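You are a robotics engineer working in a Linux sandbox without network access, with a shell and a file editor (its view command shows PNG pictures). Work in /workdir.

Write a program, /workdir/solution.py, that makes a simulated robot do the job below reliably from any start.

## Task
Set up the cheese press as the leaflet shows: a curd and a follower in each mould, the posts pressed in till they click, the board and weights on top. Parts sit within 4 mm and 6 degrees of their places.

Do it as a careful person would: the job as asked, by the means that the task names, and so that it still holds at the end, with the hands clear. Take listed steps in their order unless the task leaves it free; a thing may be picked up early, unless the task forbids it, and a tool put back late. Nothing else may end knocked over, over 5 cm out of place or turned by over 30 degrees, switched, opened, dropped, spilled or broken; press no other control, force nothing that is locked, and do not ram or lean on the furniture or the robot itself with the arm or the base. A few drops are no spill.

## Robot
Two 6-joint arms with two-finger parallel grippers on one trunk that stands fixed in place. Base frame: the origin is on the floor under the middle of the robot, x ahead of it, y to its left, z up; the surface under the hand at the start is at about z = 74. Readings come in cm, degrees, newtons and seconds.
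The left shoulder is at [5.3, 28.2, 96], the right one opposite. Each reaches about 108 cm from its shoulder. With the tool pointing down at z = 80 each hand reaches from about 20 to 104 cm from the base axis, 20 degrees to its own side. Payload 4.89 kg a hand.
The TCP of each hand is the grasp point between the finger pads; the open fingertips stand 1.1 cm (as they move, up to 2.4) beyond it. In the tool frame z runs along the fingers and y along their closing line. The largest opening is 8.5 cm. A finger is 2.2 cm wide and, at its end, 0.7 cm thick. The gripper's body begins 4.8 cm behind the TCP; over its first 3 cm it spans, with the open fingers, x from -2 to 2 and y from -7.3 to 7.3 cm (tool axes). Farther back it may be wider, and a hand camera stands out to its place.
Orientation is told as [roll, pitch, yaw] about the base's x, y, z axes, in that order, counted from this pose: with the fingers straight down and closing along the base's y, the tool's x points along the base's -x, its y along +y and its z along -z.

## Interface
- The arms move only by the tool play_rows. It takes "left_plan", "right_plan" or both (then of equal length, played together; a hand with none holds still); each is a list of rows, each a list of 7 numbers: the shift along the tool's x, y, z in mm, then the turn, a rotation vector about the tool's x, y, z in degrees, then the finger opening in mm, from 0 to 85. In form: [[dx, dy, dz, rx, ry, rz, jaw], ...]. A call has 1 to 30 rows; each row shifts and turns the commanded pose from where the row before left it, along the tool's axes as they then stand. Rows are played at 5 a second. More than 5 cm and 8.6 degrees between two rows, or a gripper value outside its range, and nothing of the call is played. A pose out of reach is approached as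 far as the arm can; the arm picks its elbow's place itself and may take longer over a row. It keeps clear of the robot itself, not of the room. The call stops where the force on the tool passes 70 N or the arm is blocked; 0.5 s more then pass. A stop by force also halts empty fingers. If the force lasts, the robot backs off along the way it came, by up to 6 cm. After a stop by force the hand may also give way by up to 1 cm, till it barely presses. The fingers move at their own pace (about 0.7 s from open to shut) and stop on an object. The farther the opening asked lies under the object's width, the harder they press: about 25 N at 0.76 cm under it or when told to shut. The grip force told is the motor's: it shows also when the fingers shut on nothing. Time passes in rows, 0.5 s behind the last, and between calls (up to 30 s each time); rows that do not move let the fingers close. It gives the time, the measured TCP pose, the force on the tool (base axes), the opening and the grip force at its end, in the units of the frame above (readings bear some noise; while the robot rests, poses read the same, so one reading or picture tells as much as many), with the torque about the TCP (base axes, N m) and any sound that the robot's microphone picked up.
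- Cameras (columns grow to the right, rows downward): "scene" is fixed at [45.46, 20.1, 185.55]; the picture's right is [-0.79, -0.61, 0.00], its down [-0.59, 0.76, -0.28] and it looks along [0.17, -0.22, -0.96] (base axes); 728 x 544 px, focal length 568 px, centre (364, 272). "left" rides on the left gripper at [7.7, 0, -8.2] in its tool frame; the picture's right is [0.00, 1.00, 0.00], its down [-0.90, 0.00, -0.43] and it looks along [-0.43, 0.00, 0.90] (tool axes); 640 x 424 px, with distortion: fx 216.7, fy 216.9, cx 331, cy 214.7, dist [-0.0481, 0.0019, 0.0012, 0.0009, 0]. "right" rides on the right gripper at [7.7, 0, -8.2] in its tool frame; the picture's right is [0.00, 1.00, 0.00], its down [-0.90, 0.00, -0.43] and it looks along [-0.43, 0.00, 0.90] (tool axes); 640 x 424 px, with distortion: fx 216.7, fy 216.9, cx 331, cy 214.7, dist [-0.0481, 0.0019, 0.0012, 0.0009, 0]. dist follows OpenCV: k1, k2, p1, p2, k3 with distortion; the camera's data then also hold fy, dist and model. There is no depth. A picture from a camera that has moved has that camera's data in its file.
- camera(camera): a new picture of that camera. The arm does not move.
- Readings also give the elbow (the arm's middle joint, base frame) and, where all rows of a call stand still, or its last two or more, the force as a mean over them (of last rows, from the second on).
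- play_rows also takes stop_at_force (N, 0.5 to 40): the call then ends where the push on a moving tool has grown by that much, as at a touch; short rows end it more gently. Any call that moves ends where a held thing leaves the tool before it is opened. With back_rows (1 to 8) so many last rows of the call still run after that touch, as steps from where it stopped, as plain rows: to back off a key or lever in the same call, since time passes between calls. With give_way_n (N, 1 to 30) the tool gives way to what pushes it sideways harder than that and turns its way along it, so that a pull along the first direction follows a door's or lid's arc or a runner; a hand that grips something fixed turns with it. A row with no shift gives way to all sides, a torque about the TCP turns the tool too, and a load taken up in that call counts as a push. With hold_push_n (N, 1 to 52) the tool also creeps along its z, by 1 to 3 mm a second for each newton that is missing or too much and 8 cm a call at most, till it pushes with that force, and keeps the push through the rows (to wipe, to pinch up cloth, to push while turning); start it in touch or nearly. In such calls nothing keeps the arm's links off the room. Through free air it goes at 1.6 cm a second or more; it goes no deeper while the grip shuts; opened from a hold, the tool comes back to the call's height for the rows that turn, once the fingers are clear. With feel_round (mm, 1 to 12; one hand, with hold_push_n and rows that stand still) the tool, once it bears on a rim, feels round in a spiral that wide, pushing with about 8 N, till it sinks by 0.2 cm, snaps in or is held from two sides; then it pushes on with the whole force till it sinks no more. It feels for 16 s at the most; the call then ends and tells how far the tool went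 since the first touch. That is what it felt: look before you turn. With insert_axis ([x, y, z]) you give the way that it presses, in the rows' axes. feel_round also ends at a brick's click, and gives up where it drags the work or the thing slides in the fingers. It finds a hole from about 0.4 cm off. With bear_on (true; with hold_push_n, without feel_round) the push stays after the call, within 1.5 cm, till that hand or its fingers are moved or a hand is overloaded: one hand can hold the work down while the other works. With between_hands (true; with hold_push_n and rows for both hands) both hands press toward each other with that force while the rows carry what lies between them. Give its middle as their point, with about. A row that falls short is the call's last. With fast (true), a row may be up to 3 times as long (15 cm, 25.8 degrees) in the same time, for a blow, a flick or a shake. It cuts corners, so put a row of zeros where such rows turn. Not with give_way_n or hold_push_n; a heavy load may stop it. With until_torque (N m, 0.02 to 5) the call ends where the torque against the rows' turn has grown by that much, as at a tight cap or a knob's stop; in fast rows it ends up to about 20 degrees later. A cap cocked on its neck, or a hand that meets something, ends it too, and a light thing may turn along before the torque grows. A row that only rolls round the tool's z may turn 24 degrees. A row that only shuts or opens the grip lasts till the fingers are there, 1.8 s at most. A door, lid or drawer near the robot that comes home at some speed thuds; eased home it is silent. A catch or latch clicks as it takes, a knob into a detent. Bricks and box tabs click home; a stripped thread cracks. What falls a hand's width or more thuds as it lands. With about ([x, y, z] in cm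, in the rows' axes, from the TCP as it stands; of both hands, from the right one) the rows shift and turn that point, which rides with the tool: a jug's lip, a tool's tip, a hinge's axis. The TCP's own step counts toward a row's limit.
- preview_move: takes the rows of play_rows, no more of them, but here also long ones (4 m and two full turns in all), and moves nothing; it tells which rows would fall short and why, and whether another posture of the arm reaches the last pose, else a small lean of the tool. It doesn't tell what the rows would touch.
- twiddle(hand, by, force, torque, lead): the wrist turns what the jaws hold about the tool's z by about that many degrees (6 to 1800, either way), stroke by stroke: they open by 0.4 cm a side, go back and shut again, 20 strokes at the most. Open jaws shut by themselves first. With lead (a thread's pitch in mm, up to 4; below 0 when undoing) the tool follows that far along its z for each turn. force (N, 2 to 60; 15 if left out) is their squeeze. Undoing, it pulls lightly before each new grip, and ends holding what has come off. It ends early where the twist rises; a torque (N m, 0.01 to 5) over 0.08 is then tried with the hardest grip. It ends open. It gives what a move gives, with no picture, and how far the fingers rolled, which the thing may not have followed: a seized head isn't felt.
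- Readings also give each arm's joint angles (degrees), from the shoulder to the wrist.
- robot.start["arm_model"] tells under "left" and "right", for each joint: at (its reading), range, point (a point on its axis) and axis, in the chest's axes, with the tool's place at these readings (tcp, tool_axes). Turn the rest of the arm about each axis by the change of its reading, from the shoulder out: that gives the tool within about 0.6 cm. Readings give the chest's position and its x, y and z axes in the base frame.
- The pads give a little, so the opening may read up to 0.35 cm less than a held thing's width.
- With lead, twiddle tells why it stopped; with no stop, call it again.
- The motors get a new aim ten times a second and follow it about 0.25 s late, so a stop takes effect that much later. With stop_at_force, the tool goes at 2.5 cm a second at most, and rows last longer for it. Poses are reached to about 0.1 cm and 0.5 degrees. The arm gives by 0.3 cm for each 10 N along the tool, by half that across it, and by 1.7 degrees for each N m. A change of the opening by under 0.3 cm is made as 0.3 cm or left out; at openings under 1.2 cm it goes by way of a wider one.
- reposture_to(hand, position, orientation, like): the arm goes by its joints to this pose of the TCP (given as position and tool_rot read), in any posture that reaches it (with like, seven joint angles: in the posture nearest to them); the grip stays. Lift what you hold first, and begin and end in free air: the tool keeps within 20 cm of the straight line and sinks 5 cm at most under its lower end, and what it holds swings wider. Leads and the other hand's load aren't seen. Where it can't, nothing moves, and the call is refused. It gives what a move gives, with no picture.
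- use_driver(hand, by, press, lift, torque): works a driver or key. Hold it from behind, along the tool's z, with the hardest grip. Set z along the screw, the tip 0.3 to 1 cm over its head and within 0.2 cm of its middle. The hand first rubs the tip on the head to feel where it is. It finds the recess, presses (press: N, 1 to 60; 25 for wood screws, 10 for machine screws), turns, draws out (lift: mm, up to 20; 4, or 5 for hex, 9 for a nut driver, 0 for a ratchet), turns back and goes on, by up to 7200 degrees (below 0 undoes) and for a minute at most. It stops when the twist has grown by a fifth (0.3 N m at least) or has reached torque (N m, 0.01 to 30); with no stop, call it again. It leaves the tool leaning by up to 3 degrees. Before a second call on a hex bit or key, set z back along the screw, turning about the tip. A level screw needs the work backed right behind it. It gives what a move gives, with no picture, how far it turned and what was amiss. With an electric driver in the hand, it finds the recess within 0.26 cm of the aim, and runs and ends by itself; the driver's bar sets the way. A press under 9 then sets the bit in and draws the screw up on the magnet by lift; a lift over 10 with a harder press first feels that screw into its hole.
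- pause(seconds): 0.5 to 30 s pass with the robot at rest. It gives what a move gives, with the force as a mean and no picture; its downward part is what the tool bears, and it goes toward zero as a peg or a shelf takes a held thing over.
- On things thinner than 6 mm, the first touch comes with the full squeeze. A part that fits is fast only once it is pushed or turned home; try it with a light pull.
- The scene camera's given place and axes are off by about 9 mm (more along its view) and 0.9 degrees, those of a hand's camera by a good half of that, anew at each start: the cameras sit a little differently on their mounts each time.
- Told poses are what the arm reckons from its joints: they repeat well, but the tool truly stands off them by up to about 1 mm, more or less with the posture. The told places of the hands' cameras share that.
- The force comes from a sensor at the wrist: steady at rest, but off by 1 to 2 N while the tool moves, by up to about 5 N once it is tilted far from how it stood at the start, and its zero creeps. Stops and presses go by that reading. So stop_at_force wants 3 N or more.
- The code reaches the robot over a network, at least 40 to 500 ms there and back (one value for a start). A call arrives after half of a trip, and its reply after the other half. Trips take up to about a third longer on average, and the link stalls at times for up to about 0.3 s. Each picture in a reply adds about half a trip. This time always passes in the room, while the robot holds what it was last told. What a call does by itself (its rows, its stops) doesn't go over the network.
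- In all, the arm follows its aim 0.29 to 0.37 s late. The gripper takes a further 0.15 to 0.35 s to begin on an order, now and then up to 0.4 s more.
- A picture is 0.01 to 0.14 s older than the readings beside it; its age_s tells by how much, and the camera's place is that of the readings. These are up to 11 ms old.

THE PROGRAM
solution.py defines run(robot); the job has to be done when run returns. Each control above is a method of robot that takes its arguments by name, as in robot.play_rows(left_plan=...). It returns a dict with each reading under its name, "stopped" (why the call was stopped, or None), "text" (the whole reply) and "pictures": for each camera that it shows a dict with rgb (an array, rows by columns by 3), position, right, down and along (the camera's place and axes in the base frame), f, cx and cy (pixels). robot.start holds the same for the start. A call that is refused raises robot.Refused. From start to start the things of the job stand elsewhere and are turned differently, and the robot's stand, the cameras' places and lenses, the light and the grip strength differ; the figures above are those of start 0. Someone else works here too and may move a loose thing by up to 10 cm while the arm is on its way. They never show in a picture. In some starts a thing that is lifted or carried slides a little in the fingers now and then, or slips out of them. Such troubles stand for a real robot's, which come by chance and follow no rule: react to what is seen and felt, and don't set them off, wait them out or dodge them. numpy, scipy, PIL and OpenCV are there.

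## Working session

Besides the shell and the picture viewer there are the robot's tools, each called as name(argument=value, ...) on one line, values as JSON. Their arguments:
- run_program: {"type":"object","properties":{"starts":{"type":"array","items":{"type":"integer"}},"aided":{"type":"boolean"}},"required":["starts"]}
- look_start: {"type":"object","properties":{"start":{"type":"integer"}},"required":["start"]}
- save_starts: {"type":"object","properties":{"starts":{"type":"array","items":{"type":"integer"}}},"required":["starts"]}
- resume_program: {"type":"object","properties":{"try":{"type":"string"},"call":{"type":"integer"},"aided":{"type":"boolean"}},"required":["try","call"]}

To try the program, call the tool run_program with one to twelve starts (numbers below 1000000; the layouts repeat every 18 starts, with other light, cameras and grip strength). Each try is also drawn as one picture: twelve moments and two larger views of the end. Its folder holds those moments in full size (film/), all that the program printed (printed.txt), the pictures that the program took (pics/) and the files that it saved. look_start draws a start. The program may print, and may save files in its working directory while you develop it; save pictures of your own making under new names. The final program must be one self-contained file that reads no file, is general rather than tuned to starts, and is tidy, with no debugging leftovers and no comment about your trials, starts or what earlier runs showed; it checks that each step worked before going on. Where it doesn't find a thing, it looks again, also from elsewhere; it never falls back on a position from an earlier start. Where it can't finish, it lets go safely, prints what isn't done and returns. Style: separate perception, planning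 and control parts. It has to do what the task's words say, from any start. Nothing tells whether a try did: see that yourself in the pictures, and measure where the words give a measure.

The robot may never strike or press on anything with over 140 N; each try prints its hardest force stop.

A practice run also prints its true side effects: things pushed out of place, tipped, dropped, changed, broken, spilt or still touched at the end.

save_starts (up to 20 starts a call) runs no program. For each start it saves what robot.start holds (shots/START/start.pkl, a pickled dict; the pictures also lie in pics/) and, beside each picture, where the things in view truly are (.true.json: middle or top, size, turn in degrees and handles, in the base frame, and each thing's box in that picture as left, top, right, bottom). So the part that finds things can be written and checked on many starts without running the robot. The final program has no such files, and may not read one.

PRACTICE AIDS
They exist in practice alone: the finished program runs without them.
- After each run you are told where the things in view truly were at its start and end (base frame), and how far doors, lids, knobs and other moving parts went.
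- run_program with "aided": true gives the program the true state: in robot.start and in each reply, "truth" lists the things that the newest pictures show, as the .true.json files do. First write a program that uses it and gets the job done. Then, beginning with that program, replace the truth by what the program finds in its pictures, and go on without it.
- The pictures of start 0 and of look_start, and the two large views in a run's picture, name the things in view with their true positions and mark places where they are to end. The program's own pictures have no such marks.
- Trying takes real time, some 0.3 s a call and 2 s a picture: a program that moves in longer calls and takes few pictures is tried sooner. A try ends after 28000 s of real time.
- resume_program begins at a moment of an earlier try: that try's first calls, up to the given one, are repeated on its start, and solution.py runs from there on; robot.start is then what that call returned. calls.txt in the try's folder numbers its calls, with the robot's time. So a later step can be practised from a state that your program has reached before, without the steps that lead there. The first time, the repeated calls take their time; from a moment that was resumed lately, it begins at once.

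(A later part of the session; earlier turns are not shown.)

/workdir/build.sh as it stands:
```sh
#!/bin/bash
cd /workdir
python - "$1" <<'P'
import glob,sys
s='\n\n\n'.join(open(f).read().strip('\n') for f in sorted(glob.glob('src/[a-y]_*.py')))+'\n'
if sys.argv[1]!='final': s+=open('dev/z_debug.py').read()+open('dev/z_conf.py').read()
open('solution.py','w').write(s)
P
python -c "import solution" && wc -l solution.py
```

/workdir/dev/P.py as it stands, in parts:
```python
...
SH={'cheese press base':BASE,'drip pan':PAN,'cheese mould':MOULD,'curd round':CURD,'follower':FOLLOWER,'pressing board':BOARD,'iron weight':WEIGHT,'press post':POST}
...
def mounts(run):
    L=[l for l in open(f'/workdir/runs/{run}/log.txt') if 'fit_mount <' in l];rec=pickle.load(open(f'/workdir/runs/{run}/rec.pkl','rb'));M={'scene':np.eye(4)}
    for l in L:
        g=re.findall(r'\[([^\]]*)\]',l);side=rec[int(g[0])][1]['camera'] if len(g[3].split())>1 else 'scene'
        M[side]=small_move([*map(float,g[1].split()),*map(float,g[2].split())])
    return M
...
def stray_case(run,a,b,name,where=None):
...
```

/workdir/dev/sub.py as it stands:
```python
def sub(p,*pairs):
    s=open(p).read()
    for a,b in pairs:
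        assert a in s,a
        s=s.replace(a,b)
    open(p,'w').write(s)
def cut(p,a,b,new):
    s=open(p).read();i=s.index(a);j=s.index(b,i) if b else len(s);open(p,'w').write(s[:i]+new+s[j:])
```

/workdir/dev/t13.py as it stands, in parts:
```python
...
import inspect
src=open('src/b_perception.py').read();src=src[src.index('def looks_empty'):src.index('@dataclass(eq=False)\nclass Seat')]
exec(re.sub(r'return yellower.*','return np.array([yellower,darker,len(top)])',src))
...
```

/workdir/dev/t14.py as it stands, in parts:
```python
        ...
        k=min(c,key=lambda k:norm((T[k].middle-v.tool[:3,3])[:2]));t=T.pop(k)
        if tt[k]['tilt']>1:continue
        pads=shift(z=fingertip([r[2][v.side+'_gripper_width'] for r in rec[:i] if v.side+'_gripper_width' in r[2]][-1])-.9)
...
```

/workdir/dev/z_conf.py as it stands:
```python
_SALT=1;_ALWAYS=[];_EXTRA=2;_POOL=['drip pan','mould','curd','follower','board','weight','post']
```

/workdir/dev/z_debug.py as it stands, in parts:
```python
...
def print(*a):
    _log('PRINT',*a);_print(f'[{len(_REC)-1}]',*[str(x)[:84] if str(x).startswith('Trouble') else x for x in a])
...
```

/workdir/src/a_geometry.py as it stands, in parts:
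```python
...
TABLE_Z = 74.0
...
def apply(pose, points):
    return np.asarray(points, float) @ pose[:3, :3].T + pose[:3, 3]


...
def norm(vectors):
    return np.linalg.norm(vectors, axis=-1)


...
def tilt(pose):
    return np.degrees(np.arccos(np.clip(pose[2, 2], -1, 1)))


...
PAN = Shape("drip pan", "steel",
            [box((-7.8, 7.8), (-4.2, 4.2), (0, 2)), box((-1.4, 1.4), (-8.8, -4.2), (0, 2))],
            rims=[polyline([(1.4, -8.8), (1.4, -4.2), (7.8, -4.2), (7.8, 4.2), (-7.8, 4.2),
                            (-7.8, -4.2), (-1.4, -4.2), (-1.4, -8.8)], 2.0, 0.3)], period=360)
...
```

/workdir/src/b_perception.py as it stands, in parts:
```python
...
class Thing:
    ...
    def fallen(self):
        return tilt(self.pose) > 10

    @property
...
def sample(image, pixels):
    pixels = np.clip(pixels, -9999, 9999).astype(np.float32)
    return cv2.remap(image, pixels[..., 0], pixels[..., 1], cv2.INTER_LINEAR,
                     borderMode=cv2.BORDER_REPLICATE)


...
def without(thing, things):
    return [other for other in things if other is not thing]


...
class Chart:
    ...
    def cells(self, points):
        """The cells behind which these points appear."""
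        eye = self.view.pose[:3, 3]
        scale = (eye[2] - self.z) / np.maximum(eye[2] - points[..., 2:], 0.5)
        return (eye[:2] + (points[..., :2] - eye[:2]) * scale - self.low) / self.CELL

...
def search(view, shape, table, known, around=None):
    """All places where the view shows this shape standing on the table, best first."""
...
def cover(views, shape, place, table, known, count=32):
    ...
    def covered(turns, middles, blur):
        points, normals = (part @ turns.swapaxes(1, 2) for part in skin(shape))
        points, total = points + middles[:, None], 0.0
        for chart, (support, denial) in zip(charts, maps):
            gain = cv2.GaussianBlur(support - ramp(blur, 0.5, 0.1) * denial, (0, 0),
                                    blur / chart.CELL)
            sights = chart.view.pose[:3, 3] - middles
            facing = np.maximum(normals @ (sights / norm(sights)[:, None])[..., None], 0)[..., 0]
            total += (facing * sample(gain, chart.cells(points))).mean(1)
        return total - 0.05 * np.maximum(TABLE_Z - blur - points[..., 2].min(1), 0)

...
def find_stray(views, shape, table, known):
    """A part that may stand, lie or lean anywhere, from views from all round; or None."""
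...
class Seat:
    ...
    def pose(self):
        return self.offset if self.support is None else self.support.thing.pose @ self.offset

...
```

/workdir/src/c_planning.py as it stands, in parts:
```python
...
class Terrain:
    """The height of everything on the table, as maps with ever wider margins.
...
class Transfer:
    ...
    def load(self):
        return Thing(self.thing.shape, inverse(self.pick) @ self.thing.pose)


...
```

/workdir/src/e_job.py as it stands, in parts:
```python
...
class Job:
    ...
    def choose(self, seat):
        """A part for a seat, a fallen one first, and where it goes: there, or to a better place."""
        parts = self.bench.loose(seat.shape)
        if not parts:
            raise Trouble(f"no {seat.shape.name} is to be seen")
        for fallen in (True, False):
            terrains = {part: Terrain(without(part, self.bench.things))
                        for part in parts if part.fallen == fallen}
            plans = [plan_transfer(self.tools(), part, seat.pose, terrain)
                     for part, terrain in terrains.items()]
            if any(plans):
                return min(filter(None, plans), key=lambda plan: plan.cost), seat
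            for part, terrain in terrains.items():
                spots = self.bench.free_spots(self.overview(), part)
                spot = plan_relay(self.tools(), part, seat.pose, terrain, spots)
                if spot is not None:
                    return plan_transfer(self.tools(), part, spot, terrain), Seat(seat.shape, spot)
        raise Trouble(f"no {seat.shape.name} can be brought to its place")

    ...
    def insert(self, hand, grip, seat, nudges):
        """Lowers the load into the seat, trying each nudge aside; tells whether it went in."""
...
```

```bash
cd /workdir && sed -i "s/if tt\[k\]\['tilt'\]>1:continue/if tt[k]['tilt']>8:continue/" dev/t14.py && time python dev/t14.py 012_start1 012_start2 012_start3 012_start4 011_start14
```

```text
012_start1 40 drip pan 1.1 [ 0.03  0.07 -0.36] 0.61
012_start1 180 post 1.1 [-0.07 -0.01  1.1 ] 0.62
012_start1 183 post 1.1 [-0.08 -0.02  1.1 ] 0.73
012_start1 207 post 1.1 [-0.03 -0.11  1.1 ] 0.68
012_start1 210 post 1.1 [-0.09 -0.03  1.1 ] 0.75
012_start1 233 post 1.1 [-0.06 -0.05  1.1 ] 0.57
012_start1 236 post 1.1 [-0.07 -0.09  1.1 ] 0.60
012_start1 258 post 1.1 [-0.05 -0.05  1.1 ] 0.56
012_start1 261 post 1.1 [-0.05 -0.05  1.1 ] 0.56
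012_start1 324 board 1.1 [-0.04 -0.15  1.18] 0.50
012_start2 265 post 1.1 [-0.1   0.07  1.1 ] 0.60
012_start2 268 post 1.1 [-0.06 -0.03  1.1 ] 0.63
012_start2 290 post 1.1 [-0.05  0.05  1.1 ] 0.55
012_start2 293 post 1.1 [-0.09  0.01  1.1 ] 0.61
012_start2 316 post 1.1 [-0.16 -0.06  1.1 ] 0.69
012_start2 319 post 1.1 [-0.14 -0.1   1.1 ] 0.61
012_start2 403 post 1.1 [-0.06 -0.05  1.09] 0.63
012_start2 406 post 1.1 [-0.03  0.01  1.09] 0.67
012_start3 350 post 1.1 [-0.07  0.02  1.09] 0.66
012_start3 353 post 1.1 [-0.04  0.08  1.09] 0.70
012_start3 410 post 1.1 [-0.11  0.03  1.1 ] 0.59
012_start3 413 post 1.1 [-0.08  0.07  1.1 ] 0.58
012_start3 415 post 1.1 [-0.05 -0.    1.1 ] 0.65
012_start3 438 post 1.1 [-0.14  0.02  1.1 ] 0.68
012_start3 441 post 1.1 [-0.08 -0.02  1.1 ] 0.63
012_start3 463 post 1.1 [ 0.01 -0.08  1.1 ] 0.55
012_start3 466 post 1.1 [0.01 0.03 1.1 ] 0.54
012_start4 250 post 1.1 [-0.03  0.07  1.1 ] 0.67
012_start4 253 post 1.1 [-0.07 -0.01  1.1 ] 0.75
012_start4 275 post 1.1 [-0.09  0.06  1.1 ] 0.70
012_start4 278 post 1.1 [-0.08 -0.03  1.1 ] 0.62
012_start4 300 post 1.1 [-0.08  0.05  1.1 ] 0.63
012_start4 303 post 1.1 [-0.01  0.02  1.1 ] 0.58
012_start4 325 post 1.1 [-0.11 -0.04  1.1 ] 0.61
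012_start4 328 post 1.1 [-0.11 -0.02  1.1 ] 0.58
011_start14 62 drip pan 0 [ 0.    0.   -0.63] 0.49
011_start14 62 drip pan 1.1 [-0.   0.   1.1] 0.22
011_start14 265 post 1.1 [-0.11  0.02  1.07] 0.77
011_start14 268 post 1.1 [-0.11  0.07  1.07] 0.78
011_start14 290 post 1.1 [-0.01 -0.01  1.1 ] 0.77
011_start14 293 post 1.1 [-0.06 -0.02  1.09] 0.83
011_start14 295 post 1.1 [-0.03  0.03  1.1 ] 0.86
011_start14 318 post 1.1 [0.08 0.01 1.12] 0.76
011_start14 321 post 1.1 [0.05 0.02 1.11] 0.77
011_start14 323 post 1.1 [0.04 0.03 1.11] 0.70
011_start14 332 post 1.1 [0.05 0.04 1.1 ] 0.75
011_start14 334 post 1.1 [0.05 0.05 1.11] 0.77
011_start14 356 post 1.1 [-0.02  0.03  1.1 ] 0.70
011_start14 359 post 1.1 [-0.01  0.03  1.1 ] 0.65
('drip pan', 0) 13 xy 0.06 0.10 z 0.07 0.63 m 0.84 0.49
('drip pan', 1.1) 13 xy 0.05 0.08 z 0.21 1.10 m 0.79 0.22
('mould', 0) 20 xy 0.07 0.13 z 0.02 0.05 m 0.91 0.87
('mould', 1.1) 20 xy 0.06 0.10 z 0.04 0.09 m 0.90 0.67
('curd', 0) 24 xy 0.07 0.10 z 0.01 0.02 m 0.88 0.70
('curd', 1.1) 24 xy 0.05 0.10 z 0.05 0.11 m 0.86 0.64
('follower', 0) 33 xy 0.07 0.15 z 0.01 0.01 m 0.92 0.85
('follower', 1.1) 33 xy 0.06 0.10 z 0.05 0.15 m 0.91 0.80
('post', 0) 45 xy 0.07 0.19 z 0.01 0.06 m 0.83 0.68
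('post', 1.1) 45 xy 0.08 0.17 z 1.10 1.12 m 0.66 0.54
('board', 0) 14 xy 0.09 0.40 z 0.03 0.08 m 0.96 0.90
('board', 1.1) 14 xy 0.06 0.15 z 0.14 1.18 m 0.90 0.50
('weight', 0) 33 xy 0.06 0.13 z 0.01 0.02 m 0.85 0.74
('weight', 1.1) 33 xy 0.04 0.09 z 0.04 0.18 m 0.83 0.59
real	0m46.083s
user	0m45.480s
sys	0m0.472s
```

```bash
cd /workdir && echo "_SALT=2;_ALWAYS=[];_EXTRA=3;_POOL=['drip pan','mould','curd','follower','board','weight','post']" > dev/z_conf.py; ./build.sh
```

```text
2048 solution.py
```

run_program(starts=[5,7,8,10,11,12], aided=true)

```text
start 5: the program ran to its end; ended at 855 s after 462 calls; force stops 0; side effects: none; picture: runs/013_start5/film.png
truly, at the start (base frame, cm): cheese press base middle [73.3, 7.5, 75.8], turned 171.0 degrees; drip pan middle [94.4, -28.6, 75.0], turned 38.0 degrees; cheese mould middle [54.4, 3.9, 77.3], turned -56.0 degrees; curd round middle [51.1, -12.1, 76.5], turned -10.0 degrees; follower middle [81.6, -11.6, 76.9], turned 55.0 degrees; cheese mould middle [67.4, -26.7, 77.3], turned 66.0 degrees; curd round middle [67.9, -9.6, 76.0], turned -39.0 degrees; follower middle [68.1, -50.0, 76.9], turned 65.0 degrees; pressing board middle [68.9, 34.7, 76.4], turned -93.0 degrees; iron weight middle [93.5, 40.1, 75.3], turned -163.0 degrees; iron weight middle [52.7, 14.2, 75.3], turned -26.0 degrees; iron weight middle [57.0, 25.4, 75.3], turned 92.0 degrees; press post middle [81.4, 43.8, 83.1], turned -92.0 degrees; press post middle [81.2, 38.8, 83.1], turned -92.0 degrees; press post middle [81.1, 33.8, 83.1], turned -92.0 degrees; press post middle [80.9, 28.9, 83.1], turned -92.0 degrees
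truly, at the end (base frame, cm): cheese press base middle [73.3, 7.5, 75.8], turned 171.0 degrees; drip pan middle [73.7, 9.8, 78.0], turned 171.0 degrees; cheese mould middle [77.1, 7.0, 80.7], turned -50.0 degrees; follower middle [77.1, 6.9, 84.7], turned 53.0 degrees; cheese mould middle [69.7, 8.2, 80.7], turned 89.0 degrees; follower middle [69.6, 8.3, 84.7], turned 152.0 degrees; pressing board middle [73.3, 7.6, 90.0], turned -9.0 degrees; iron weight middle [67.3, 8.6, 90.3], turned -175.0 degrees; iron weight middle [73.3, 7.6, 90.3], turned -19.0 degrees; iron weight middle [79.3, 6.6, 90.3], turned 83.0 degrees; press post middle [83.7, 10.3, 83.6], turned -164.0 degrees; press post middle [82.3, 1.4, 83.6], turned -38.0 degrees; press post middle [62.9, 4.7, 83.6], turned -91.0 degrees; press post middle [64.4, 13.5, 83.6], turned -38.0 degrees
{'board': [0.48], 'follower': [None, 0.73], 'post': [None, None, 0.21]}
[156] Trouble: a move was TEST DROP row 19/27.
[270] Trouble: a move was TEST DROP row 4/21.
[355] Trouble: a move was TEST DROP row 10/21.
[462] The cheese press is set up.
calls 463 pics 129 cpu 91 snaps 4

start 7: the program ran to its end; ended at 1077 s after 520 calls; force stops 0; side effects: none; picture: runs/013_start7/film.png
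truly, at the start (base frame, cm): cheese press base middle [64.4, -0.1, 75.8], turned 174.0 degrees; drip pan middle [72.5, -27.8, 75.0], turned -76.0 degrees; cheese mould middle [56.5, -20.0, 77.3], turned -22.0 degrees; curd round middle [44.2, -27.4, 76.8], turned 95.0 degrees; follower middle [50.6, -44.6, 76.9], turned -108.0 degrees; cheese mould middle [67.1, -43.6, 77.3], turned -18.0 degrees; curd round middle [44.4, -9.4, 76.0], turned -142.0 degrees; follower middle [58.8, -30.1, 76.9], turned -172.0 degrees; pressing board middle [63.5, 22.0, 76.4], turned -87.0 degrees; iron weight middle [44.4, 45.9, 75.3], turned -99.0 degrees; iron weight middle [44.0, 36.4, 75.3], turned 94.0 degrees; iron weight middle [46.7, 21.2, 75.3], turned 132.0 degrees; press post middle [76.0, 30.0, 83.1], turned -91.0 degrees; press post middle [76.0, 25.0, 83.1], turned -91.0 degrees; press post middle [75.9, 20.0, 83.1], turned -91.0 degrees; press post middle [75.8, 15.0, 83.1], turned -91.0 degrees
truly, at the end (base frame, cm): cheese press base middle [64.4, -0.1, 75.8], turned 174.0 degrees; drip pan middle [64.7, 2.2, 78.0], turned 173.0 degrees; cheese mould middle [68.2, -0.6, 80.7], turned -13.0 degrees; follower middle [60.7, 0.4, 84.7], turned -103.0 degrees; cheese mould middle [60.7, 0.5, 80.7], turned -9.0 degrees; follower middle [68.3, -0.6, 84.7], turned -165.0 degrees; pressing board middle [64.4, 0.0, 90.0], turned 174.0 degrees; iron weight middle [58.3, 0.6, 90.3], turned -105.0 degrees; iron weight middle [70.4, -0.6, 90.3], turned 93.0 degrees; iron weight middle [64.4, 0.0, 90.3], turned 114.0 degrees; press post middle [73.7, -5.7, 83.6], turned -96.0 degrees; press post middle [74.7, 3.3, 83.6], turned -35.0 degrees; press post middle [54.2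, -3.5, 83.6], turned -97.0 degrees; press post middle [55.2, 5.5, 83.6], turned -60.0 degrees
{'drip pan': [0.77], 'board': [0.23], 'curd': [None, 0.61]}
[35] Trouble: the drip pan is not where it was seen.
[69] Trouble: a move was TEST DROP row 16/22.
[183] Trouble: a move was TEST DROP row 10/18.
[385] Trouble: a move was TEST DROP row 4/19.
[437] Trouble: a move was stopped in row 9 (right hand): the held thing left the tool; the
[520] The cheese press is set up.
calls 521 pics 148 cpu 79 snaps 4

start 8: the program ran to its end; ended at 1484 s after 722 calls; force stops 0; side effects: none; picture: runs/013_start8/film.png
truly, at the start (base frame, cm): cheese press base middle [68.8, -6.2, 75.8], turned 69.0 degrees; drip pan middle [86.1, -32.3, 75.0], turned -77.0 degrees; cheese mould middle [67.8, -26.3, 77.3], turned -65.0 degrees; curd round middle [49.3, -19.7, 76.8], turned 42.0 degrees; follower middle [59.2, -45.0, 76.9], turned 4.0 degrees; cheese mould middle [69.9, -37.9, 77.3], turned -124.0 degrees; curd round middle [64.1, -54.9, 76.0], turned -137.0 degrees; follower middle [51.3, -40.3, 76.9], turned -88.0 degrees; pressing board middle [60.9, 24.8, 76.4], turned -90.0 degrees; iron weight middle [49.3, 14.3, 75.3], turned -110.0 degrees; iron weight middle [61.8, 46.4, 75.3], turned 28.0 degrees; iron weight middle [52.0, -8.9, 75.3], turned 139.0 degrees; press post middle [80.0, 32.1, 83.1], turned -108.0 degrees; press post middle [78.4, 27.3, 83.1], turned -108.0 degrees; press post middle [76.9, 22.6, 83.1], turned -108.0 degrees; press post middle [75.3, 17.8, 83.1], turned -108.0 degrees
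truly, at the end (base frame, cm): cheese press base middle [68.8, -6.2, 75.8], turned 69.0 degrees; drip pan middle [71.1, -7.0, 78.0], turned 70.0 degrees; cheese mould middle [67.5, -9.8, 80.7], turned 3.0 degrees; follower middle [67.4, -9.8, 84.7], turned 16.0 degrees; cheese mould middle [70.3, -2.7, 80.7], turned -104.0 degrees; pressing board middle [68.8, -6.2, 90.0], turned -111.0 degrees; iron weight middle [66.6, -11.9, 90.3], turned -87.0 degrees; iron weight middle [71.0, -0.6, 90.3], turned 138.0 degrees; iron weight middle [68.8, -6.2, 90.3], turned 151.0 degrees; press post middle [68.1, 4.5, 83.6], turned -177.0 degrees; press post middle [61.2, -13.8, 83.6], turned -126.0 degrees; press post middle [76.5, 1.3, 83.6], turned 179.0 degrees; press post middle [69.6, -17.0, 83.6], turned 160.0 degrees
{'mould': [0.35], 'curd': [None, 0.62], 'post': [None, 0.25]}
[62] Trouble: a move was TEST DROP row 5/15.
[90] Trouble: the mould could not be taken.
[131] Trouble: no mould is to be seen.
[210] Trouble: a move was TEST DROP row 14/23.
[241] Trouble: the curd could not be taken.
[272] Trouble: the curd could not be taken.
[392] Trouble: a move was TEST DROP row 5/22.
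[562] Trouble: a move was stopped in row 7 (left hand): the held thing left the tool; the 
[597] Trouble: the weight has slipped out of the fingers.
[675] Trouble: the weight has slipped out of the fingers.
[722] The cheese press is set up.
calls 723 pics 218 cpu 184 snaps 4

start 10: the program ran to its end; ended at 1014 s after 509 calls; force stops 0; side effects: none; picture: runs/013_start10/film.png
truly, at the start (base frame, cm): cheese press base middle [81.0, -0.4, 75.8], turned 90.0 degrees; drip pan middle [80.7, -27.2, 75.0], turned 169.0 degrees; cheese mould middle [57.4, -45.0, 77.3], turned -80.0 degrees; curd round middle [58.8, -1.6, 76.0], turned 64.0 degrees; follower middle [56.0, -34.0, 76.9], turned 85.0 degrees; cheese mould middle [81.0, -44.0, 77.3], turned 20.0 degrees; curd round middle [64.6, -26.1, 76.6], turned 155.0 degrees; follower middle [67.0, -44.2, 76.9], turned -97.0 degrees; pressing board middle [77.9, 32.2, 76.4], turned 97.0 degrees; iron weight middle [60.5, 42.2, 75.3], turned 159.0 degrees; iron weight middle [61.9, 7.6, 75.3], turned 171.0 degrees; iron weight middle [58.7, 29.0, 75.3], turned -163.0 degrees; press post middle [91.1, 36.8, 83.1], turned -91.0 degrees; press post middle [91.1, 31.8, 83.1], turned -91.0 degrees; press post middle [91.0, 26.8, 83.1], turned -91.0 degrees; press post middle [90.9, 21.8, 83.1], turned -91.0 degrees
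truly, at the end (base frame, cm): cheese press base middle [81.0, -0.4, 75.8], turned 90.0 degrees; drip pan middle [83.3, -0.3, 78.0], turned 90.0 degrees; pressing board middle [80.9, -0.4, 90.0], turned 90.0 degrees; iron weight middle [80.9, 5.7, 90.3], turned 51.0 degrees; iron weight middle [80.9, -6.5, 90.3], turned -144.0 degrees; iron weight middle [80.9, -0.4, 90.3], turned -161.0 degrees; press post middle [85.5, -10.2, 83.6], turned -80.0 degrees; press post middle [76.5, 9.4, 83.6], turned -108.0 degrees; press post middle [85.5, 9.4, 83.6], turned -88.0 degrees; press post middle [76.5, -10.2, 83.6], turned -109.0 degrees
{'drip pan': [0.7], 'weight': [None, None, 0.23], 'post': [None, 0.62]}
[41] Trouble: a move was TEST DROP row 13/19.
[251] Trouble: a move was TEST DROP row 9/16.
[282] Trouble: a board has left its place.
[466] Trouble: a move was TEST DROP row 5/22.
[509] The cheese press is set up.
calls 510 pics 146 cpu 95 snaps 4

start 11: the program ran to its end; ended at 1139 s after 474 calls; force stops 0; side effects: none; picture: runs/013_start11/film.png
truly, at the start (base frame, cm): cheese press base middle [76.4, -16.3, 75.8], turned 98.0 degrees; drip pan middle [88.0, -49.3, 75.0], turned 120.0 degrees; cheese mould middle [70.6, -34.5, 77.3], turned 98.0 degrees; curd round middle [60.9, -11.6, 76.0], turned -125.0 degrees; follower middle [54.9, -54.1, 76.9], turned -40.0 degrees; cheese mould middle [68.1, -48.1, 77.3], turned -86.0 degrees; curd round middle [59.4, -21.9, 76.0], turned 88.0 degrees; follower middle [73.4, -66.0, 76.9], turned 110.0 degrees; pressing board middle [70.0, 13.4, 76.4], turned -100.0 degrees; iron weight middle [54.7, 19.7, 75.3], turned -83.0 degrees; iron weight middle [67.1, 34.4, 75.3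], turned 101.0 degrees; iron weight middle [55.3, 1.0, 75.3], turned 27.0 degrees; press post middle [83.7, 22.3, 83.1], turned -91.0 degrees; press post middle [83.6, 17.3, 83.1], turned -91.0 degrees; press post middle [83.5, 12.3, 83.1], turned -91.0 degrees; press post middle [83.4, 7.3, 83.1], turned -91.0 degrees
truly, at the end (base frame, cm): cheese press base middle [76.4, -16.3, 75.8], turned 98.0 degrees; drip pan middle [78.7, -16.0, 78.0], turned 98.0 degrees; cheese mould middle [76.0, -12.6, 80.7], turned 44.0 degrees; follower middle [77.1, -20.0, 84.7], turned 177.0 degrees; cheese mould middle [77.0, -20.0, 80.7], turned -63.0 degrees; follower middle [76.0, -12.6, 84.7], turned 114.0 degrees; pressing board middle [75.1, -10.6, 93.1], turned -85.0 degrees; iron weight middle [54.7, 19.7, 75.3], turned -83.0 degrees; iron weight middle [67.1, 34.4, 75.3], turned 101.0 degrees; iron weight middle [55.3, 1.0, 75.3], turned 27.0 degrees; press post middle [79.4, -6.0, 83.6], turned -75.0 degrees; press post middle [70.5, -7.3, 83.6], turned -99.0 degrees; press post middle [73.3, -26.7, 83.6], turned -126.0 degrees; press post middle [82.3, -25.4, 83.6], turned -117.0 degrees
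{'board': [0.71], 'follower': [0.82], 'weight': [0.68]}
[140] Trouble: a move was TEST DROP row 17/21.
[350] Trouble: a move was TEST DROP row 14/20.
[372] Trouble: no board is to be seen.
[392] Trouble: no board is to be seen.
[412] Trouble: no board is to be seen.
[432] Trouble: no board is to be seen.
[452] Trouble: no board is to be seen.
[472] Trouble: no board is to be seen.
[472] Stopped: a step failed too often.
[474] Not done: board, weight, weight, weight.
calls 475 pics 149 cpu 531 snaps 4

start 12: the program ran to its end; ended at 1561 s after 871 calls; force stops 0; side effects: none; picture: runs/013_start12/film.png
truly, at the start (base frame, cm): cheese press base middle [75.2, 5.1, 75.8], turned -11.0 degrees; drip pan middle [84.4, -33.3, 75.0], turned 111.0 degrees; cheese mould middle [54.2, 7.0, 77.3], turned 140.0 degrees; curd round middle [75.6, -12.3, 76.0], turned 138.0 degrees; follower middle [65.7, -30.4, 76.9], turned 132.0 degrees; cheese mould middle [67.0, -47.0, 77.3], turned -150.0 degrees; curd round middle [54.2, -30.9, 76.0], turned 177.0 degrees; follower middle [56.4, -44.6, 76.9], turned 80.0 degrees; pressing board middle [68.0, 31.0, 76.4], turned -90.0 degrees; iron weight middle [54.6, 33.9, 75.3], turned 158.0 degrees; iron weight middle [57.2, 25.0, 75.3], turned 0.0 degrees; iron weight middle [77.3, 49.4, 75.3], turned 166.0 degrees; press post middle [86.3, 36.4, 83.1], turned -99.0 degrees; press post middle [85.6, 31.4, 83.1], turned -99.0 degrees; press post middle [84.8, 26.5, 83.1], turned -99.0 degrees; press post middle [84.1, 21.5, 83.1], turned -99.0 degrees
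truly, at the end (base frame, cm): cheese press base middle [75.2, 5.1, 75.8], turned -11.0 degrees; drip pan middle [74.8, 2.7, 78.0], turned -11.0 degrees; cheese mould middle [78.9, 4.2, 80.7], turned 138.0 degrees; follower middle [78.9, 4.0, 84.7], turned 132.0 degrees; cheese mould middle [71.4, 5.5, 80.7], turned -123.0 degrees; follower middle [71.4, 5.4, 84.7], turned 83.0 degrees; pressing board middle [75.1, 5.3, 90.0], turned -11.0 degrees; iron weight middle [73.2, 11.3, 89.7], turned -9.0 degrees; iron weight middle [75.1, 5.4, 90.4], turned 124.0 degrees; press post middle [66.4, 11.3, 83.6], turned -180.0 degrees; press post middle [64.7, 2.5, 83.6], turned -115.0 degrees; press post middle [85.7, 7.7, 83.6], turned -55.0 degrees; press post middle [84.0, -1.1, 83.6], turned -114.0 degrees
{'drip pan': [0.31], 'weight': [0.82], 'board': [0.65]}
[41] Trouble: a move was TEST DROP row 7/24.
[333] Trouble: a move was TEST DROP row 13/21.
[393] Trouble: a move was TEST DROP row 14/18.
[461] Trouble: the weight does not sit right.
[523] Trouble: the weight does not sit right.
[623] Trouble: the weight has shifted in the fingers.
[700] Trouble: the weight does not sit right.
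[787] Trouble: the weight does not sit right.
[869] Trouble: the weight does not sit right.
[869] Stopped: a step failed too often.
[871] Not done: weight, weight, weight.
calls 872 pics 253 cpu 163 snaps 4
```

```bash
cd /workdir; ./lq 013_start12 390 525 best_of | cut -c1-150 | grep -v "pick/travel"
```

```text
[390] l rise/move_to 7 [57.02,24.96,78.61] [0.2,0.0,-0.5] F [-0.1,0.1,-4.7] w 5.48 26.8 
[393] l put/travel 3 [75.23,4.97,97.58] [0.0,0.0,-10.5] F [-0.5,0.4,0.5] w 0.0 21.8 STOP TEST DROP row 14/18
[393] PRINT Trouble: a move was TEST DROP row 14/18.
[394] l rise/move_to 6 [75.26,4.98,102.56] [0.0,0.1,-10.5] F [0.2,0.0,-0.4] w 0.0 21.9 
[414] find_stray < add_stray weight m0.00 at [73.18 10.88 89.73] t8.6 ERR [-0.02 -0.02 -0.07] tilt 7
[420] right_way_round < study weight m0.93 at [73.17 10.86 89.72] t7.9 ERR [-0.03 -0.04 -0.08] tilt 7
[420] choose left cost 0.6 lean 0 0 yaw -48 -56 grip 5.5
[420] choose left cost 0.5 lean 0 0 yaw -55 -56 grip 5.5
[420] choose left cost 1.3 lean 8 0 yaw 57 -11 grip 5.5
[423] observe weight m0.90 at [54.56 33.82 75.35] t0.0 ERR [-0.04 -0.08 0.05] tilt 0
[423] pick left cost 0.5 lean 0 0 yaw -55 -56 grip 5.5
[425] l fill/pick/feel_down 15 [54.51,33.83,76.5] [0.0,-0.2,-55.3] F [0.1,-0.6,0.2] w 7.52 0.0 
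[426] observe weight m0.88 at [54.56 33.83 75.35] t0.0 ERR [-0.04 -0.07 0.05] tilt 0
[427] l adjust/move_to 2 [54.56,33.87,76.59] [0.0,-0.2,-55.3] F [-0.2,-0.5,-0.1] w 7.52 0.1 
[428] l pick/grasp/open_to 2 [54.55,33.86,76.58] [-0.1,0.1,-55.3] F [-1.7,-0.1,1.9] w 5.48 26.6 
[429] l rise/move_to 7 [54.56,33.85,78.53] [-0.1,0.1,-55.3] F [-0.4,-0.1,-4.4] w 5.48 26.4 
[430] l put/travel 20 [75.16,5.08,97.52] [-0.1,0.1,-55.7] F [0.5,-0.3,-4.3] w 5.48 26.6 
[431] held weight m0.87 at [75.18 5. 96.27] t0.1 ERR [-0.02 -0.1 -0.03] tilt 0 shift [0.01 -0.02 0.02] rot [0.01 0.03 0.]
[432] l adjust/move_to 2 [75.16,5.08,97.56] [-0.1,0.1,-55.8] F [0.3,-0.2,-3.9] w 5.48 26.5 
[433] l insert/line_up/feel_down 5 [75.2,5.07,95.49] [-0.1,0.1,-55.8] F [-0.7,-0.5,-4.1] w 5.48 27.0 
[434] held weight m0.86 at [75.19 4.99 94.25] t0.0 ERR [-0.11 -0.11 -0.05] tilt 0 shift [-0.01 -0.01 0.01] rot [0.12 -0.01 0.]
[435] l adjust/move_to 2 [75.2,5.07,95.51] [-0.1,0.1,-55.8] F [-0.3,-0.7,-3.9] w 5.48 27.1 
[436] l insert/sink_to/feel_down 14 [75.2,5.14,95.0] [-0.1,0.1,-55.8] F [0.5,-1.4,-2.4] w 5.48 27.0 STOP
[437] l insert/sink_to/feel_down 13 [75.18,5.15,94.95] [-0.1,0.2,-55.8] F [0.0,-0.3,-3.5] w 5.48 26.5 STOP
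[438] l rise/move_to 2 [75.22,5.13,95.58] [-0.1,0.1,-55.8] F [0.6,0.0,-4.7] w 5.48 26.9 
[439] held weight m0.85 at [75.22 5.03 94.32] t0.2 ERR [-0.08 -0.07 0.02] tilt 0 shift [-0.01 -0. 0.01] rot [0.11 -0.13 0.]
[440] l adjust/move_to 2 [75.22,5.14,95.57] [-0.1,0.1,-55.8] F [0.9,-0.1,-4.8] w 5.48 27.2 
[441] l insert/sink_to/feel_down 15 [75.22,5.14,94.98] [-0.1,0.1,-55.8] F [-0.7,-0.7,-2.2] w 5.48 26.7 STOP
[442] l insert/sink_to/feel_down 13 [75.2,5.17,94.93] [-0.1,0.1,-55.8] F [0.3,-1.4,-2.3] w 5.48 26.8 STOP
[443] l rise/move_to 4 [75.2,5.17,95.54] [-0.1,0.1,-55.8] F [0.2,-0.5,-4.5] w 5.48 27.0 
[444] held weight m0.86 at [75.21 5.07 94.27] t0.3 ERR [0.01 -0.13 -0.03] tilt 0 shift [-0.01 -0. 0.01] rot [0.05 -0.07 0.]
[445] l adjust/move_to 2 [75.2,5.17,95.54] [-0.1,0.1,-55.8] F [0.0,-0.4,-4.3] w 5.48 26.9 
[446] l insert/move_to 2 [75.26,5.11,95.55] [-0.1,0.1,-55.8] F [-0.4,0.1,-3.6] w 5.48 26.7 
[447] l insert/sink_to/feel_down 15 [75.29,5.12,94.95] [-0.1,0.1,-55.8] F [-0.3,-0.7,-4.4] w 5.48 27.6 STOP
[448] l insert/sink_to/feel_down 13 [75.34,5.21,94.74] [-0.1,0.2,-55.8] F [0.5,-0.6,-3.8] w 5.48 27.4 STOP
[449] l insert/sink_to/feel_down 12 [75.38,5.3,94.4] [0.0,0.3,-55.8] F [-0.2,2.9,-4.3] w 5.48 26.7 STOP
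[450] l insert/sink_to/feel_down 11 [75.33,5.3,93.96] [0.0,0.2,-55.8] F [0.3,0.7,-3.4] w 5.48 26.9 STOP
[451] l insert/sink_to/feel_down 9 [75.37,5.28,93.9] [-0.4,0.2,-55.8] F [-0.5,1.4,-2.7] w 5.48 26.8 STOP
[452] l rise/move_to 4 [75.27,5.16,95.6] [-0.3,0.2,-55.8] F [-0.8,0.2,-3.9] w 5.48 26.5 
[453] l insert/move_to 2 [75.31,5.3,95.56] [-0.3,0.2,-55.8] F [0.1,-0.7,-3.9] w 5.48 26.7 
[454] l insert/sink_to/feel_down 15 [75.36,5.41,94.21] [-0.1,0.3,-55.7] F [0.3,1.3,-3.4] w 5.48 27.2 STOP
[455] l insert/sink_to/feel_down 10 [75.37,5.41,93.96] [0.0,-0.2,-55.8] F [-0.2,1.6,-3.0] w 5.48 26.7 STOP
[456] l insert/sink_to/feel_down 9 [75.32,5.39,93.78] [0.0,-0.1,-55.7] F [0.0,2.2,-3.5] w 5.48 26.7 STOP
[457] l insert/sink_to/feel_down 9 [75.31,5.44,93.63] [0.1,0.0,-55.7] F [0.0,2.9,-4.6] w 5.48 27.1 STOP
[458] l insert/sink_to/feel_down 8 [75.34,5.29,91.78] [-0.4,-0.3,-55.8] F [-0.1,-0.2,-2.2] w 5.48 26.6 STOP
[459] l put/put/open_to 2 [75.33,5.28,91.79] [0.0,-0.1,-55.8] F [-0.8,-0.1,0.6] w 6.56 0.1 
[460] l check/travel 5 [75.3,5.3,97.25] [0.0,-0.1,-55.8] F [-0.3,-0.4,-0.1] w 6.56 0.2 
[461] inspect weight m0.92 at [75.28 5.31 90.38] t10.2 ERR [-0.02 -0.09 -0.02] tilt 7
[461] PRINT Trouble: the weight does not sit right.
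[462] l rise/move_to 6 [75.32,5.3,102.32] [0.0,-0.1,-55.8] F [0.4,-0.2,0.3] w 6.56 0.1 
[482] inspect weight m0.84 at [75.32 5.29 90.37] t7.4 ERR [0.02 -0.11 -0.03] tilt 7
[482] fit < inspect weight m0.85 at [75.32 5.29 90.36] t7.4 ERR [0.02 -0.11 -0.04] tilt 7
[488] right_way_round < study weight m0.90 at [73.19 10.96 89.74] t7.7 ERR [-0.01 -0.04 0.04] tilt 7
[494] right_way_round < study weight m0.82 at [75.3 5.29 90.37] t7.7 ERR [0. -0.11 -0.03] tilt 7
[494] choose left cost 3.8 lean 0 0 yaw -63 -85 grip 5.5
[494] choose left cost 4.9 lean 8 0 yaw -83 -85 grip 5.5
[494] choose left cost 0.7 lean 8 0 yaw -61 -55 grip 5.5
[497] observe weight m0.84 at [75.29 5.29 90.37] t7.7 ERR [-0.01 -0.11 -0.03] tilt 7
[497] pick left cost 0.7 lean 8 0 yaw -61 -55 grip 5.5
[499] l fill/pick/feel_down 12 [75.21,5.55,91.51] [-4.1,-6.5,-60.6] F [0.2,0.2,0.9] w 7.52 0.1 
[500] observe weight m0.87 at [75.3 5.26 90.37] t7.7 ERR [-0. -0.14 -0.03] tilt 7
[501] l adjust/move_to 2 [75.3,5.49,91.6] [-4.1,-6.5,-60.6] F [-0.2,-0.6,0.1] w 7.52 0.1 
[502] l pick/grasp/open_to 2 [75.31,5.5,91.6] [-4.0,-6.5,-60.6] F [-0.4,-0.3,0.2] w 5.44 26.5 
[503] l rise/move_to 7 [75.31,5.63,93.5] [-4.0,-6.3,-60.5] F [-0.9,3.2,-6.0] w 5.44 26.8 
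[504] l put/travel 9 [75.19,4.95,97.59] [0.0,0.0,-55.8] F [-0.4,0.6,-3.6] w 5.44 26.8 
[505] held weight m0.84 at [75.18 4.85 96.33] t0.2 ERR [-0.02 -0.15 -0.07] tilt 1 shift [0.06 -0. 0.01] rot [0.02 0.21 -0.]
[506] l adjust/move_to 2 [75.24,5.17,97.66] [0.1,0.0,-55.8] F [-0.1,-0.6,-4.2] w 5.44 27.2 
[507] l insert/line_up/feel_down 5 [75.2,5.15,95.42] [0.1,0.1,-55.9] F [0.4,-0.5,-4.0] w 5.44 26.4 
[508] held weight m0.86 at [75.17 5.11 94.19] t0.3 ERR [-0.03 -0.09 -0.01] tilt 1 shift [0. -0. 0.] rot [0.14 0.15 -0.]
[509] l adjust/move_to 2 [75.28,5.09,95.54] [0.1,0.0,-55.9] F [0.3,-0.6,-3.7] w 5.44 26.7 
[510] l insert/sink_to/feel_down 15 [75.33,5.13,94.89] [0.1,0.1,-55.9] F [0.0,-0.3,-2.8] w 5.44 27.1 STOP
[511] l insert/sink_to/feel_down 12 [75.31,5.11,94.88] [0.1,0.1,-55.9] F [-0.2,-0.4,-2.6] w 5.44 27.1 STOP
[512] l rise/move_to 4 [75.31,5.11,95.6] [0.1,0.0,-55.8] F [-0.1,-1.1,-4.1] w 5.44 27.2 
[513] held weight m0.88 at [75.28 5.01 94.3] t0.8 ERR [-0.02 -0.09 -0.1] tilt 3 shift [0. -0. 0.01] rot [0.05 0.51 0.]
[514] l adjust/move_to 2 [75.22,5.17,95.53] [-0.3,-0.6,-55.8] F [1.0,-0.7,-4.6] w 5.44 26.1 
[515] held weight m0.88 at [75.21 5.06 94.27] t0.8 ERR [-0.09 -0.14 -0.03] tilt 2 shift [0. -0. 0.] rot [0.01 0.54 0.]
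[516] l adjust/move_to 2 [75.15,5.1,95.54] [0.5,-1.5,-55.9] F [0.6,-0.9,-4.0] w 5.44 26.9 
[517] held weight m0.87 at [75.22 4.98 94.29] t0.3 ERR [0.02 -0.12 -0.01] tilt 1 shift [0.01 -0. -0.] rot [0.17 0.39 0.]
[518] l adjust/move_to 2 [75.15,5.11,95.54] [0.5,-1.4,-55.9] F [0.5,-1.1,-4.0] w 5.44 26.8 
[519] l insert/sink_to/feel_down 15 [75.23,5.31,94.83] [0.6,-1.4,-55.9] F [1.4,1.7,-3.1] w 5.44 27.0 STOP
[520] l insert/sink_to/feel_down 12 [75.17,5.25,91.53] [0.0,-1.6,-55.8] F [0.5,0.0,1.9] w 5.44 26.9 
[521] l put/put/open_to 2 [75.17,5.28,91.54] [-0.1,-1.7,-55.8] F [0.4,-0.5,0.7] w 6.52 0.0 
[522] l check/travel 5 [75.13,5.2,97.18] [0.4,-1.6,-55.8] F [0.0,-0.1,-0.6] w 6.52 0.0 
[523] inspect weight m0.93 at [75.14 5.37 90.38] t9.1 ERR [-0.06 -0.03 -0.02] tilt 7
[523] PRINT Trouble: the weight does not sit right.
[524] l rise/move_to 6 [75.15,5.21,102.13] [0.4,-1.6,-55.8] F [-0.1,-0.6,-0.1] w 6.52 0.0 
```

```bash
cd /workdir && cat dev/t17.py dev/t20.py; python dev/t17.py 013_start11 352 372 board; ./lg 013_start11 372 372 | grep -v "review\|look_at" | cut -c1-130 | sort -k6 | tail -8
```

```text
exec(open('dev/P.py').read())
run,a,b,name=sys.argv[1],int(sys.argv[2]),int(sys.argv[3]),sys.argv[4]
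rec=load_run(run);M=mounts(run);cams=[i for i,r in enumerate(rec) if r[0]=='camera' and a<=i<=b];print(cams)
views=[get_view(rec,i,M[rec[i][1]['camera']]) for i in cams];v=views[0]
t=max([t for w in views for t in w.truth if name in t['name']],key=lambda t:t['tilt']);print(t)
sheet([overlay(w,[],scale=2.4,crop=[*w.project(np.array(t['centre'])),75],hull=False) for w in views][:10],5)
exec(open('dev/P.py').read())
for c in sys.argv[1:]:
    run,a,b,name,*w=c.split(':');views,table,known,t=stray_case(run,int(a),int(b),name,list(map(float,w)) or None);t0=time.time()
    f=find_stray(views,SH[t['name']],table,known)
    print(c,t['centre'],t['tilt'],f and (f.middle,round(tilt(f.pose)),round(float(f.match),2)),round(time.time()-t0))
[353, 356, 358, 360, 362, 364, 366, 370, 372]
{'name': 'pressing board', 'centre': [75.1, -10.6, 93.1], 'size': [23.6, 12.8, 4.8], 'yaw': -85.0, 'tilt': 16, 'foot_top_z': [87.5, 98.8]}
[372] fit < best_of board m0.18 at [77.65 -7.9 82.38] h81.1 t44.3 ERR [2.55 2.7 -10.72] tilt 16 dyaw -13.9
[372] fit < best_of board m0.19 at [73.53 -8.44 80.78] h93.0 t27.3 ERR [-1.57 2.16 -12.32] tilt 16 dyaw -2.0
[372] fit < best_of board m0.19 at [74.91 -13.61 82.28] h100.0 t14.9 ERR [-0.19 -3.01 -10.82] tilt 16 dyaw 5.0
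[372] fit < best_of board m0.19 at [76.48 -11.27 85.04] h91.4 t23.6 ERR [1.38 -0.67 -8.06] tilt 16 dyaw -3.6
[372] fit < best_of board m0.19 at [77.82 -8.74 81.9] h95.0 t24.8 ERR [2.72 1.86 -11.2] tilt 16 dyaw 0.0
[372] fit < best_of board m0.20 at [74.99 -13.62 83.18] h96.4 t7.0 ERR [-0.11 -3.02 -9.92] tilt 16 dyaw 1.4
[372] fit < best_of board m0.21 at [75.03 -13.51 81.56] h94.1 t10.4 ERR [-0.07 -2.91 -11.54] tilt 16 dyaw -0.9
[372] fit < best_of board m0.22 at [74.87 -11.82 84.67] h97.4 t19.1 ERR [-0.23 -1.22 -8.43] tilt 16 dyaw 2.4
```

View /workdir/pics/a.png

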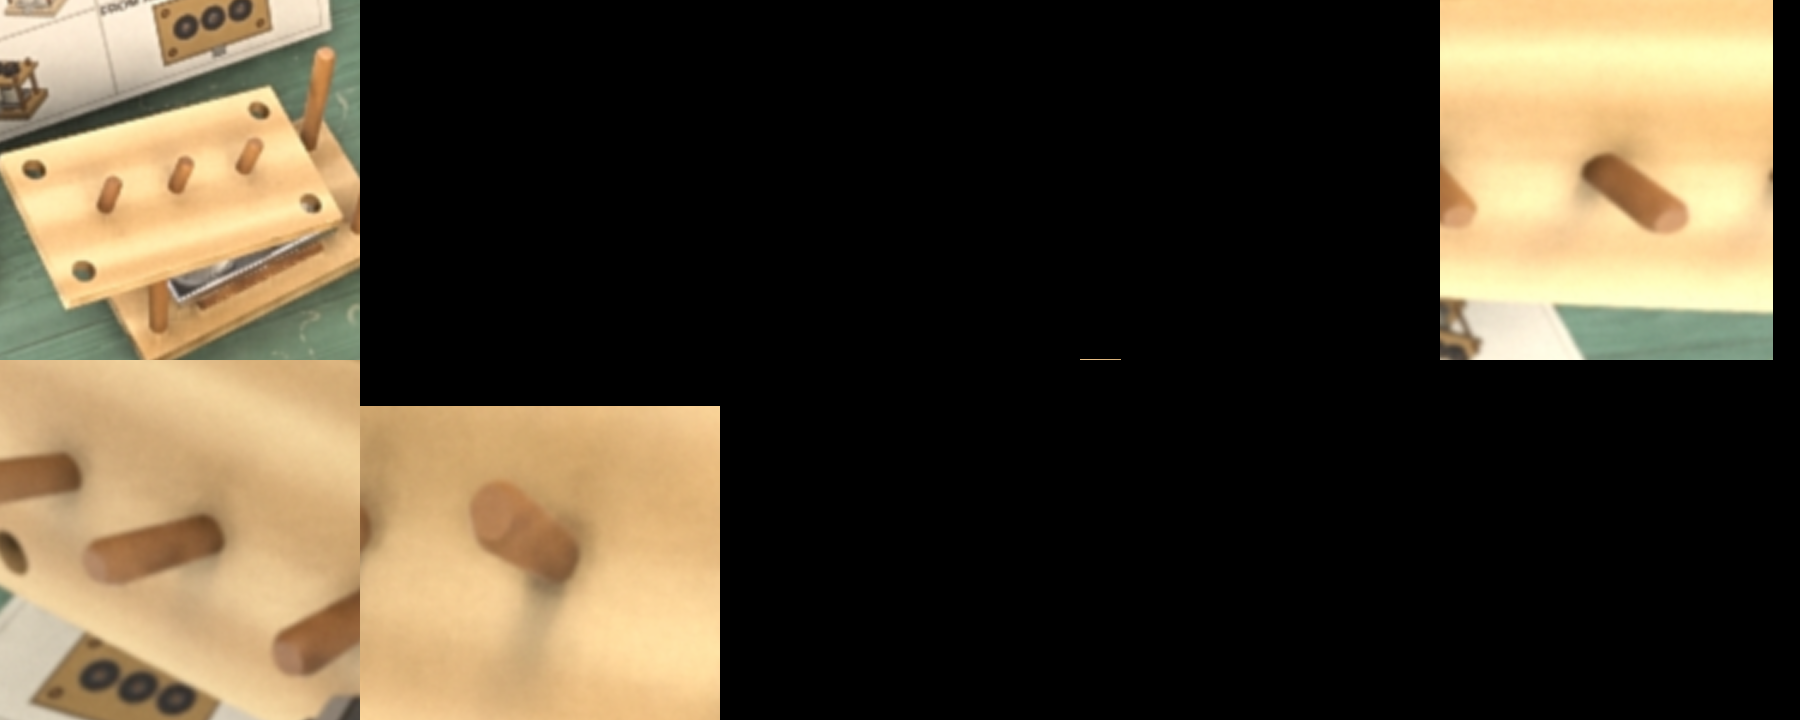

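```bash
cd /workdir && cat > dev/t23.py <<'P'
exec(open('dev/P.py').read())
# all stray cases: t23 part nparts [filter]
cases=[]
for f in sorted(glob.glob('runs/0*/log.txt')):
    run=f.split('/')[1]
    if run<'009':continue
    rec=pickle.load(open(f'runs/{run}/rec.pkl','rb'));seen=[]
    if not rec[0][2].get('truth'):continue
    for l in open(f):
        if 'find_stray < ' not in l or 'right_way' in l:continue
        b=int(l[1:l.index(']')]);a=max(i for i in range(b) if rec[i][1].get('camera')=='scene')
        m=re.search(r'add_stray (.*?) m\d.*? at \[([^\]]*)\]',l)
        if m:name,w=m[1],[float(x) for x in m[2].split()][:2]
        else:
            T=[t for i in range(a,b+1) for t in rec[i][2].get('truth') or [] if t['name'] in SH];t=max(T,key=lambda t:t['tilt']);name,w=SH[t['name']].name,t['centre'][:2]
        if not any(n==name and norm(np.subtract(w,x))<.5 for n,x in seen):cases.append((run,a,b,name,w))
        seen.append((name,w))
cases=[c for c in cases if len(sys.argv)<4 or re.search(sys.argv[3],'%s:%d:%d:%s'%c[:4])]
for c in cases[int(sys.argv[1])::int(sys.argv[2])]:
    views,table,known,t=stray_case(*c);t0=time.time()
    f=find_stray(views,SH[t['name']],table,known)
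    e=f and norm(apply(f.pose,f.shape.middle+([0,-2.3,0] if f.shape is PAN else 0))-t['centre'])
    print('%s:%d:%d:%s'%c[:4],t['centre'],t['tilt'],f and 'err %.1f t%.0f m%.2f'%(e,tilt(f.pose),f.match),'%.0fs'%(time.time()-t0),'' if f and e<.6 else 'BAD',flush=True)
P
python - <<'P'
import sys; sys.path.insert(0,'dev')
from sub import *
sub('src/b_perception.py',
('''            total += (facing * sample(gain, chart.cells(points))).mean(1)
''','''            size = (chart.view.pose[2, 3] - chart.z) / np.maximum(sights[:, 2], 8)
            total += size ** 2 * (facing * sample(gain, chart.cells(points))).mean(1)
'''),
('''        return tilt(self.pose) > 10
''','''        return tilt(self.pose) > 5 or self.pose[2, 3] > TABLE_Z + 1.3
'''))
sub('src/e_job.py',
('''        for fallen in (True, False):
            terrains = {part: Terrain(without(part, self.bench.things))
                        for part in parts if part.fallen == fallen}
''','''        standing = [part for part in parts if not part.fallen]
        for group in [[part] for part in parts if part.fallen] + [standing]:
            terrains = {part: Terrain(without(part, self.bench.things)) for part in group}
'''))
P
export OMP_NUM_THREADS=1 OPENBLAS_NUM_THREADS=1; (python dev/t23.py 0 2 > /tmp/a.txt 2>&1 & python dev/t23.py 1 2 > /tmp/b.txt 2>&1; wait); cat /tmp/a.txt /tmp/b.txt | sort
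```

```text
                        ~~~~~~~~~~^^^^
    views,table,known,t=stray_case(*c);t0=time.time()
  File "/workdir/dev/t23.py", line 20, in <module>
  File "<string>", line 66, in stray_case
009_start14:420:439:post [77.5, -0.1, 75.6] 96 err 0.1 t96 m0.95 18s 
009_start14:43:61:base [90.9, -11.4, 75.8] 0 err 0.3 t0 m0.98 0s 
009_start15:194:213:follower [101.7, -20.5, 76.0] 105 err 0.2 t106 m0.89 4s 
009_start1:178:197:follower [85.8, -20.5, 76.0] 106 err 0.1 t106 m0.98 5s 
009_start1:501:520:post [90.3, 37.6, 76.5] 104 err 0.1 t103 m0.92 23s 
009_start6:119:137:base [81.2, 3.9, 75.8] 0 err 0.3 t0 m0.92 0s 
010_start9:217:236:post [75.8, 30.7, 83.1] 0 err 0.1 t0 m0.94 18s 
010_start9:326:344:post [84.3, 8.5, 74.8] 90 err 0.1 t90 m0.92 23s 
010_start9:441:460:board [64.8, 15.0, 78.9] 25 err 0.1 t25 m0.93 28s 
010_start9:44:62:drip pan [72.8, -21.2, 75.0] 0 err 0.1 t0 m0.95 0s 
010_start9:573:590:board [64.8, 15.0, 78.9] 25 err 0.1 t25 m0.92 24s 
011_start14:215:233:follower [90.8, -30.7, 76.9] 0 err 0.1 t0 m0.90 0s 
011_start1:152:170:curd [59.5, -46.2, 76.0] 0 err 0.1 t0 m0.99 0s 
011_start1:229:248:follower [56.6, -34.7, 76.9] 0 err 0.0 t0 m0.77 2s 
011_start1:308:327:post [81.9, 21.9, 74.8] 90 err 0.1 t90 m0.95 17s 
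011_start1:417:435:post [77.9, -15.4, 83.6] 0 err 0.1 t0 m0.93 17s 
011_start1:76:95:mould [77.3, -28.7, 77.3] 0 err 0.0 t0 m0.95 0s 
012_start1:287:306:board [76.5, 12.0, 85.8] 67 None 68s BAD
012_start2:345:364:post [65.9, 7.2, 77.6] 88 err 0.5 t89 m0.78 33s 
012_start3:380:399:post [76.4, 24.0, 83.1] 0 err 0.1 t0 m0.99 17s 
012_start4:66:84:mould [75.1, -39.1, 77.3] 0 err 0.2 t0 m0.89 0s 
013_start10:285:303:board [74.6, 37.2, 76.4] 0 err 0.1 t0 m0.95 0s 
013_start10:44:62:drip pan [83.6, -6.6, 78.6] 0 err 0.1 t0 m0.97 16s 
013_start11:143:161:follower [64.3, -27.4, 76.0] 105 err 0.1 t106 m0.96 4s 
013_start12:396:414:weight [73.2, 10.9, 89.8] 7 err 0.1 t8 m0.00 13s 
013_start12:44:62:drip pan [84.5, -29.4, 75.0] 0 err 0.2 t0 m0.94 0s 
013_start5:159:178:follower [73.6, -13.9, 76.0] 106 err 0.1 t106 m0.92 7s 
013_start5:358:376:board [69.2, 24.7, 79.2] 14 err 0.0 t14 m0.94 35s 
013_start7:388:407:board [63.5, 22.0, 76.4] 0 err 0.2 t0 m0.95 0s 
013_start7:72:90:drip pan [65.1, -1.4, 78.6] 0 err 0.1 t0 m0.99 12s 
013_start8:134:152:mould [72.1, -30.9, 77.0] 90 err 0.1 t89 m0.88 11s 
013_start8:394:413:post [75.8, 25.2, 77.4] 90 err 0.2 t91 m0.89 34s 
013_start8:65:83:mould [69.0, -30.5, 77.0] 90 err 27.9 t87 m0.63 26s BAD
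013_start8:678:697:weight [69.7, 21.7, 75.3] 0 err 0.1 t0 m0.91 0s 
Traceback (most recent call last):
ValueError: max() iterable argument is empty
```

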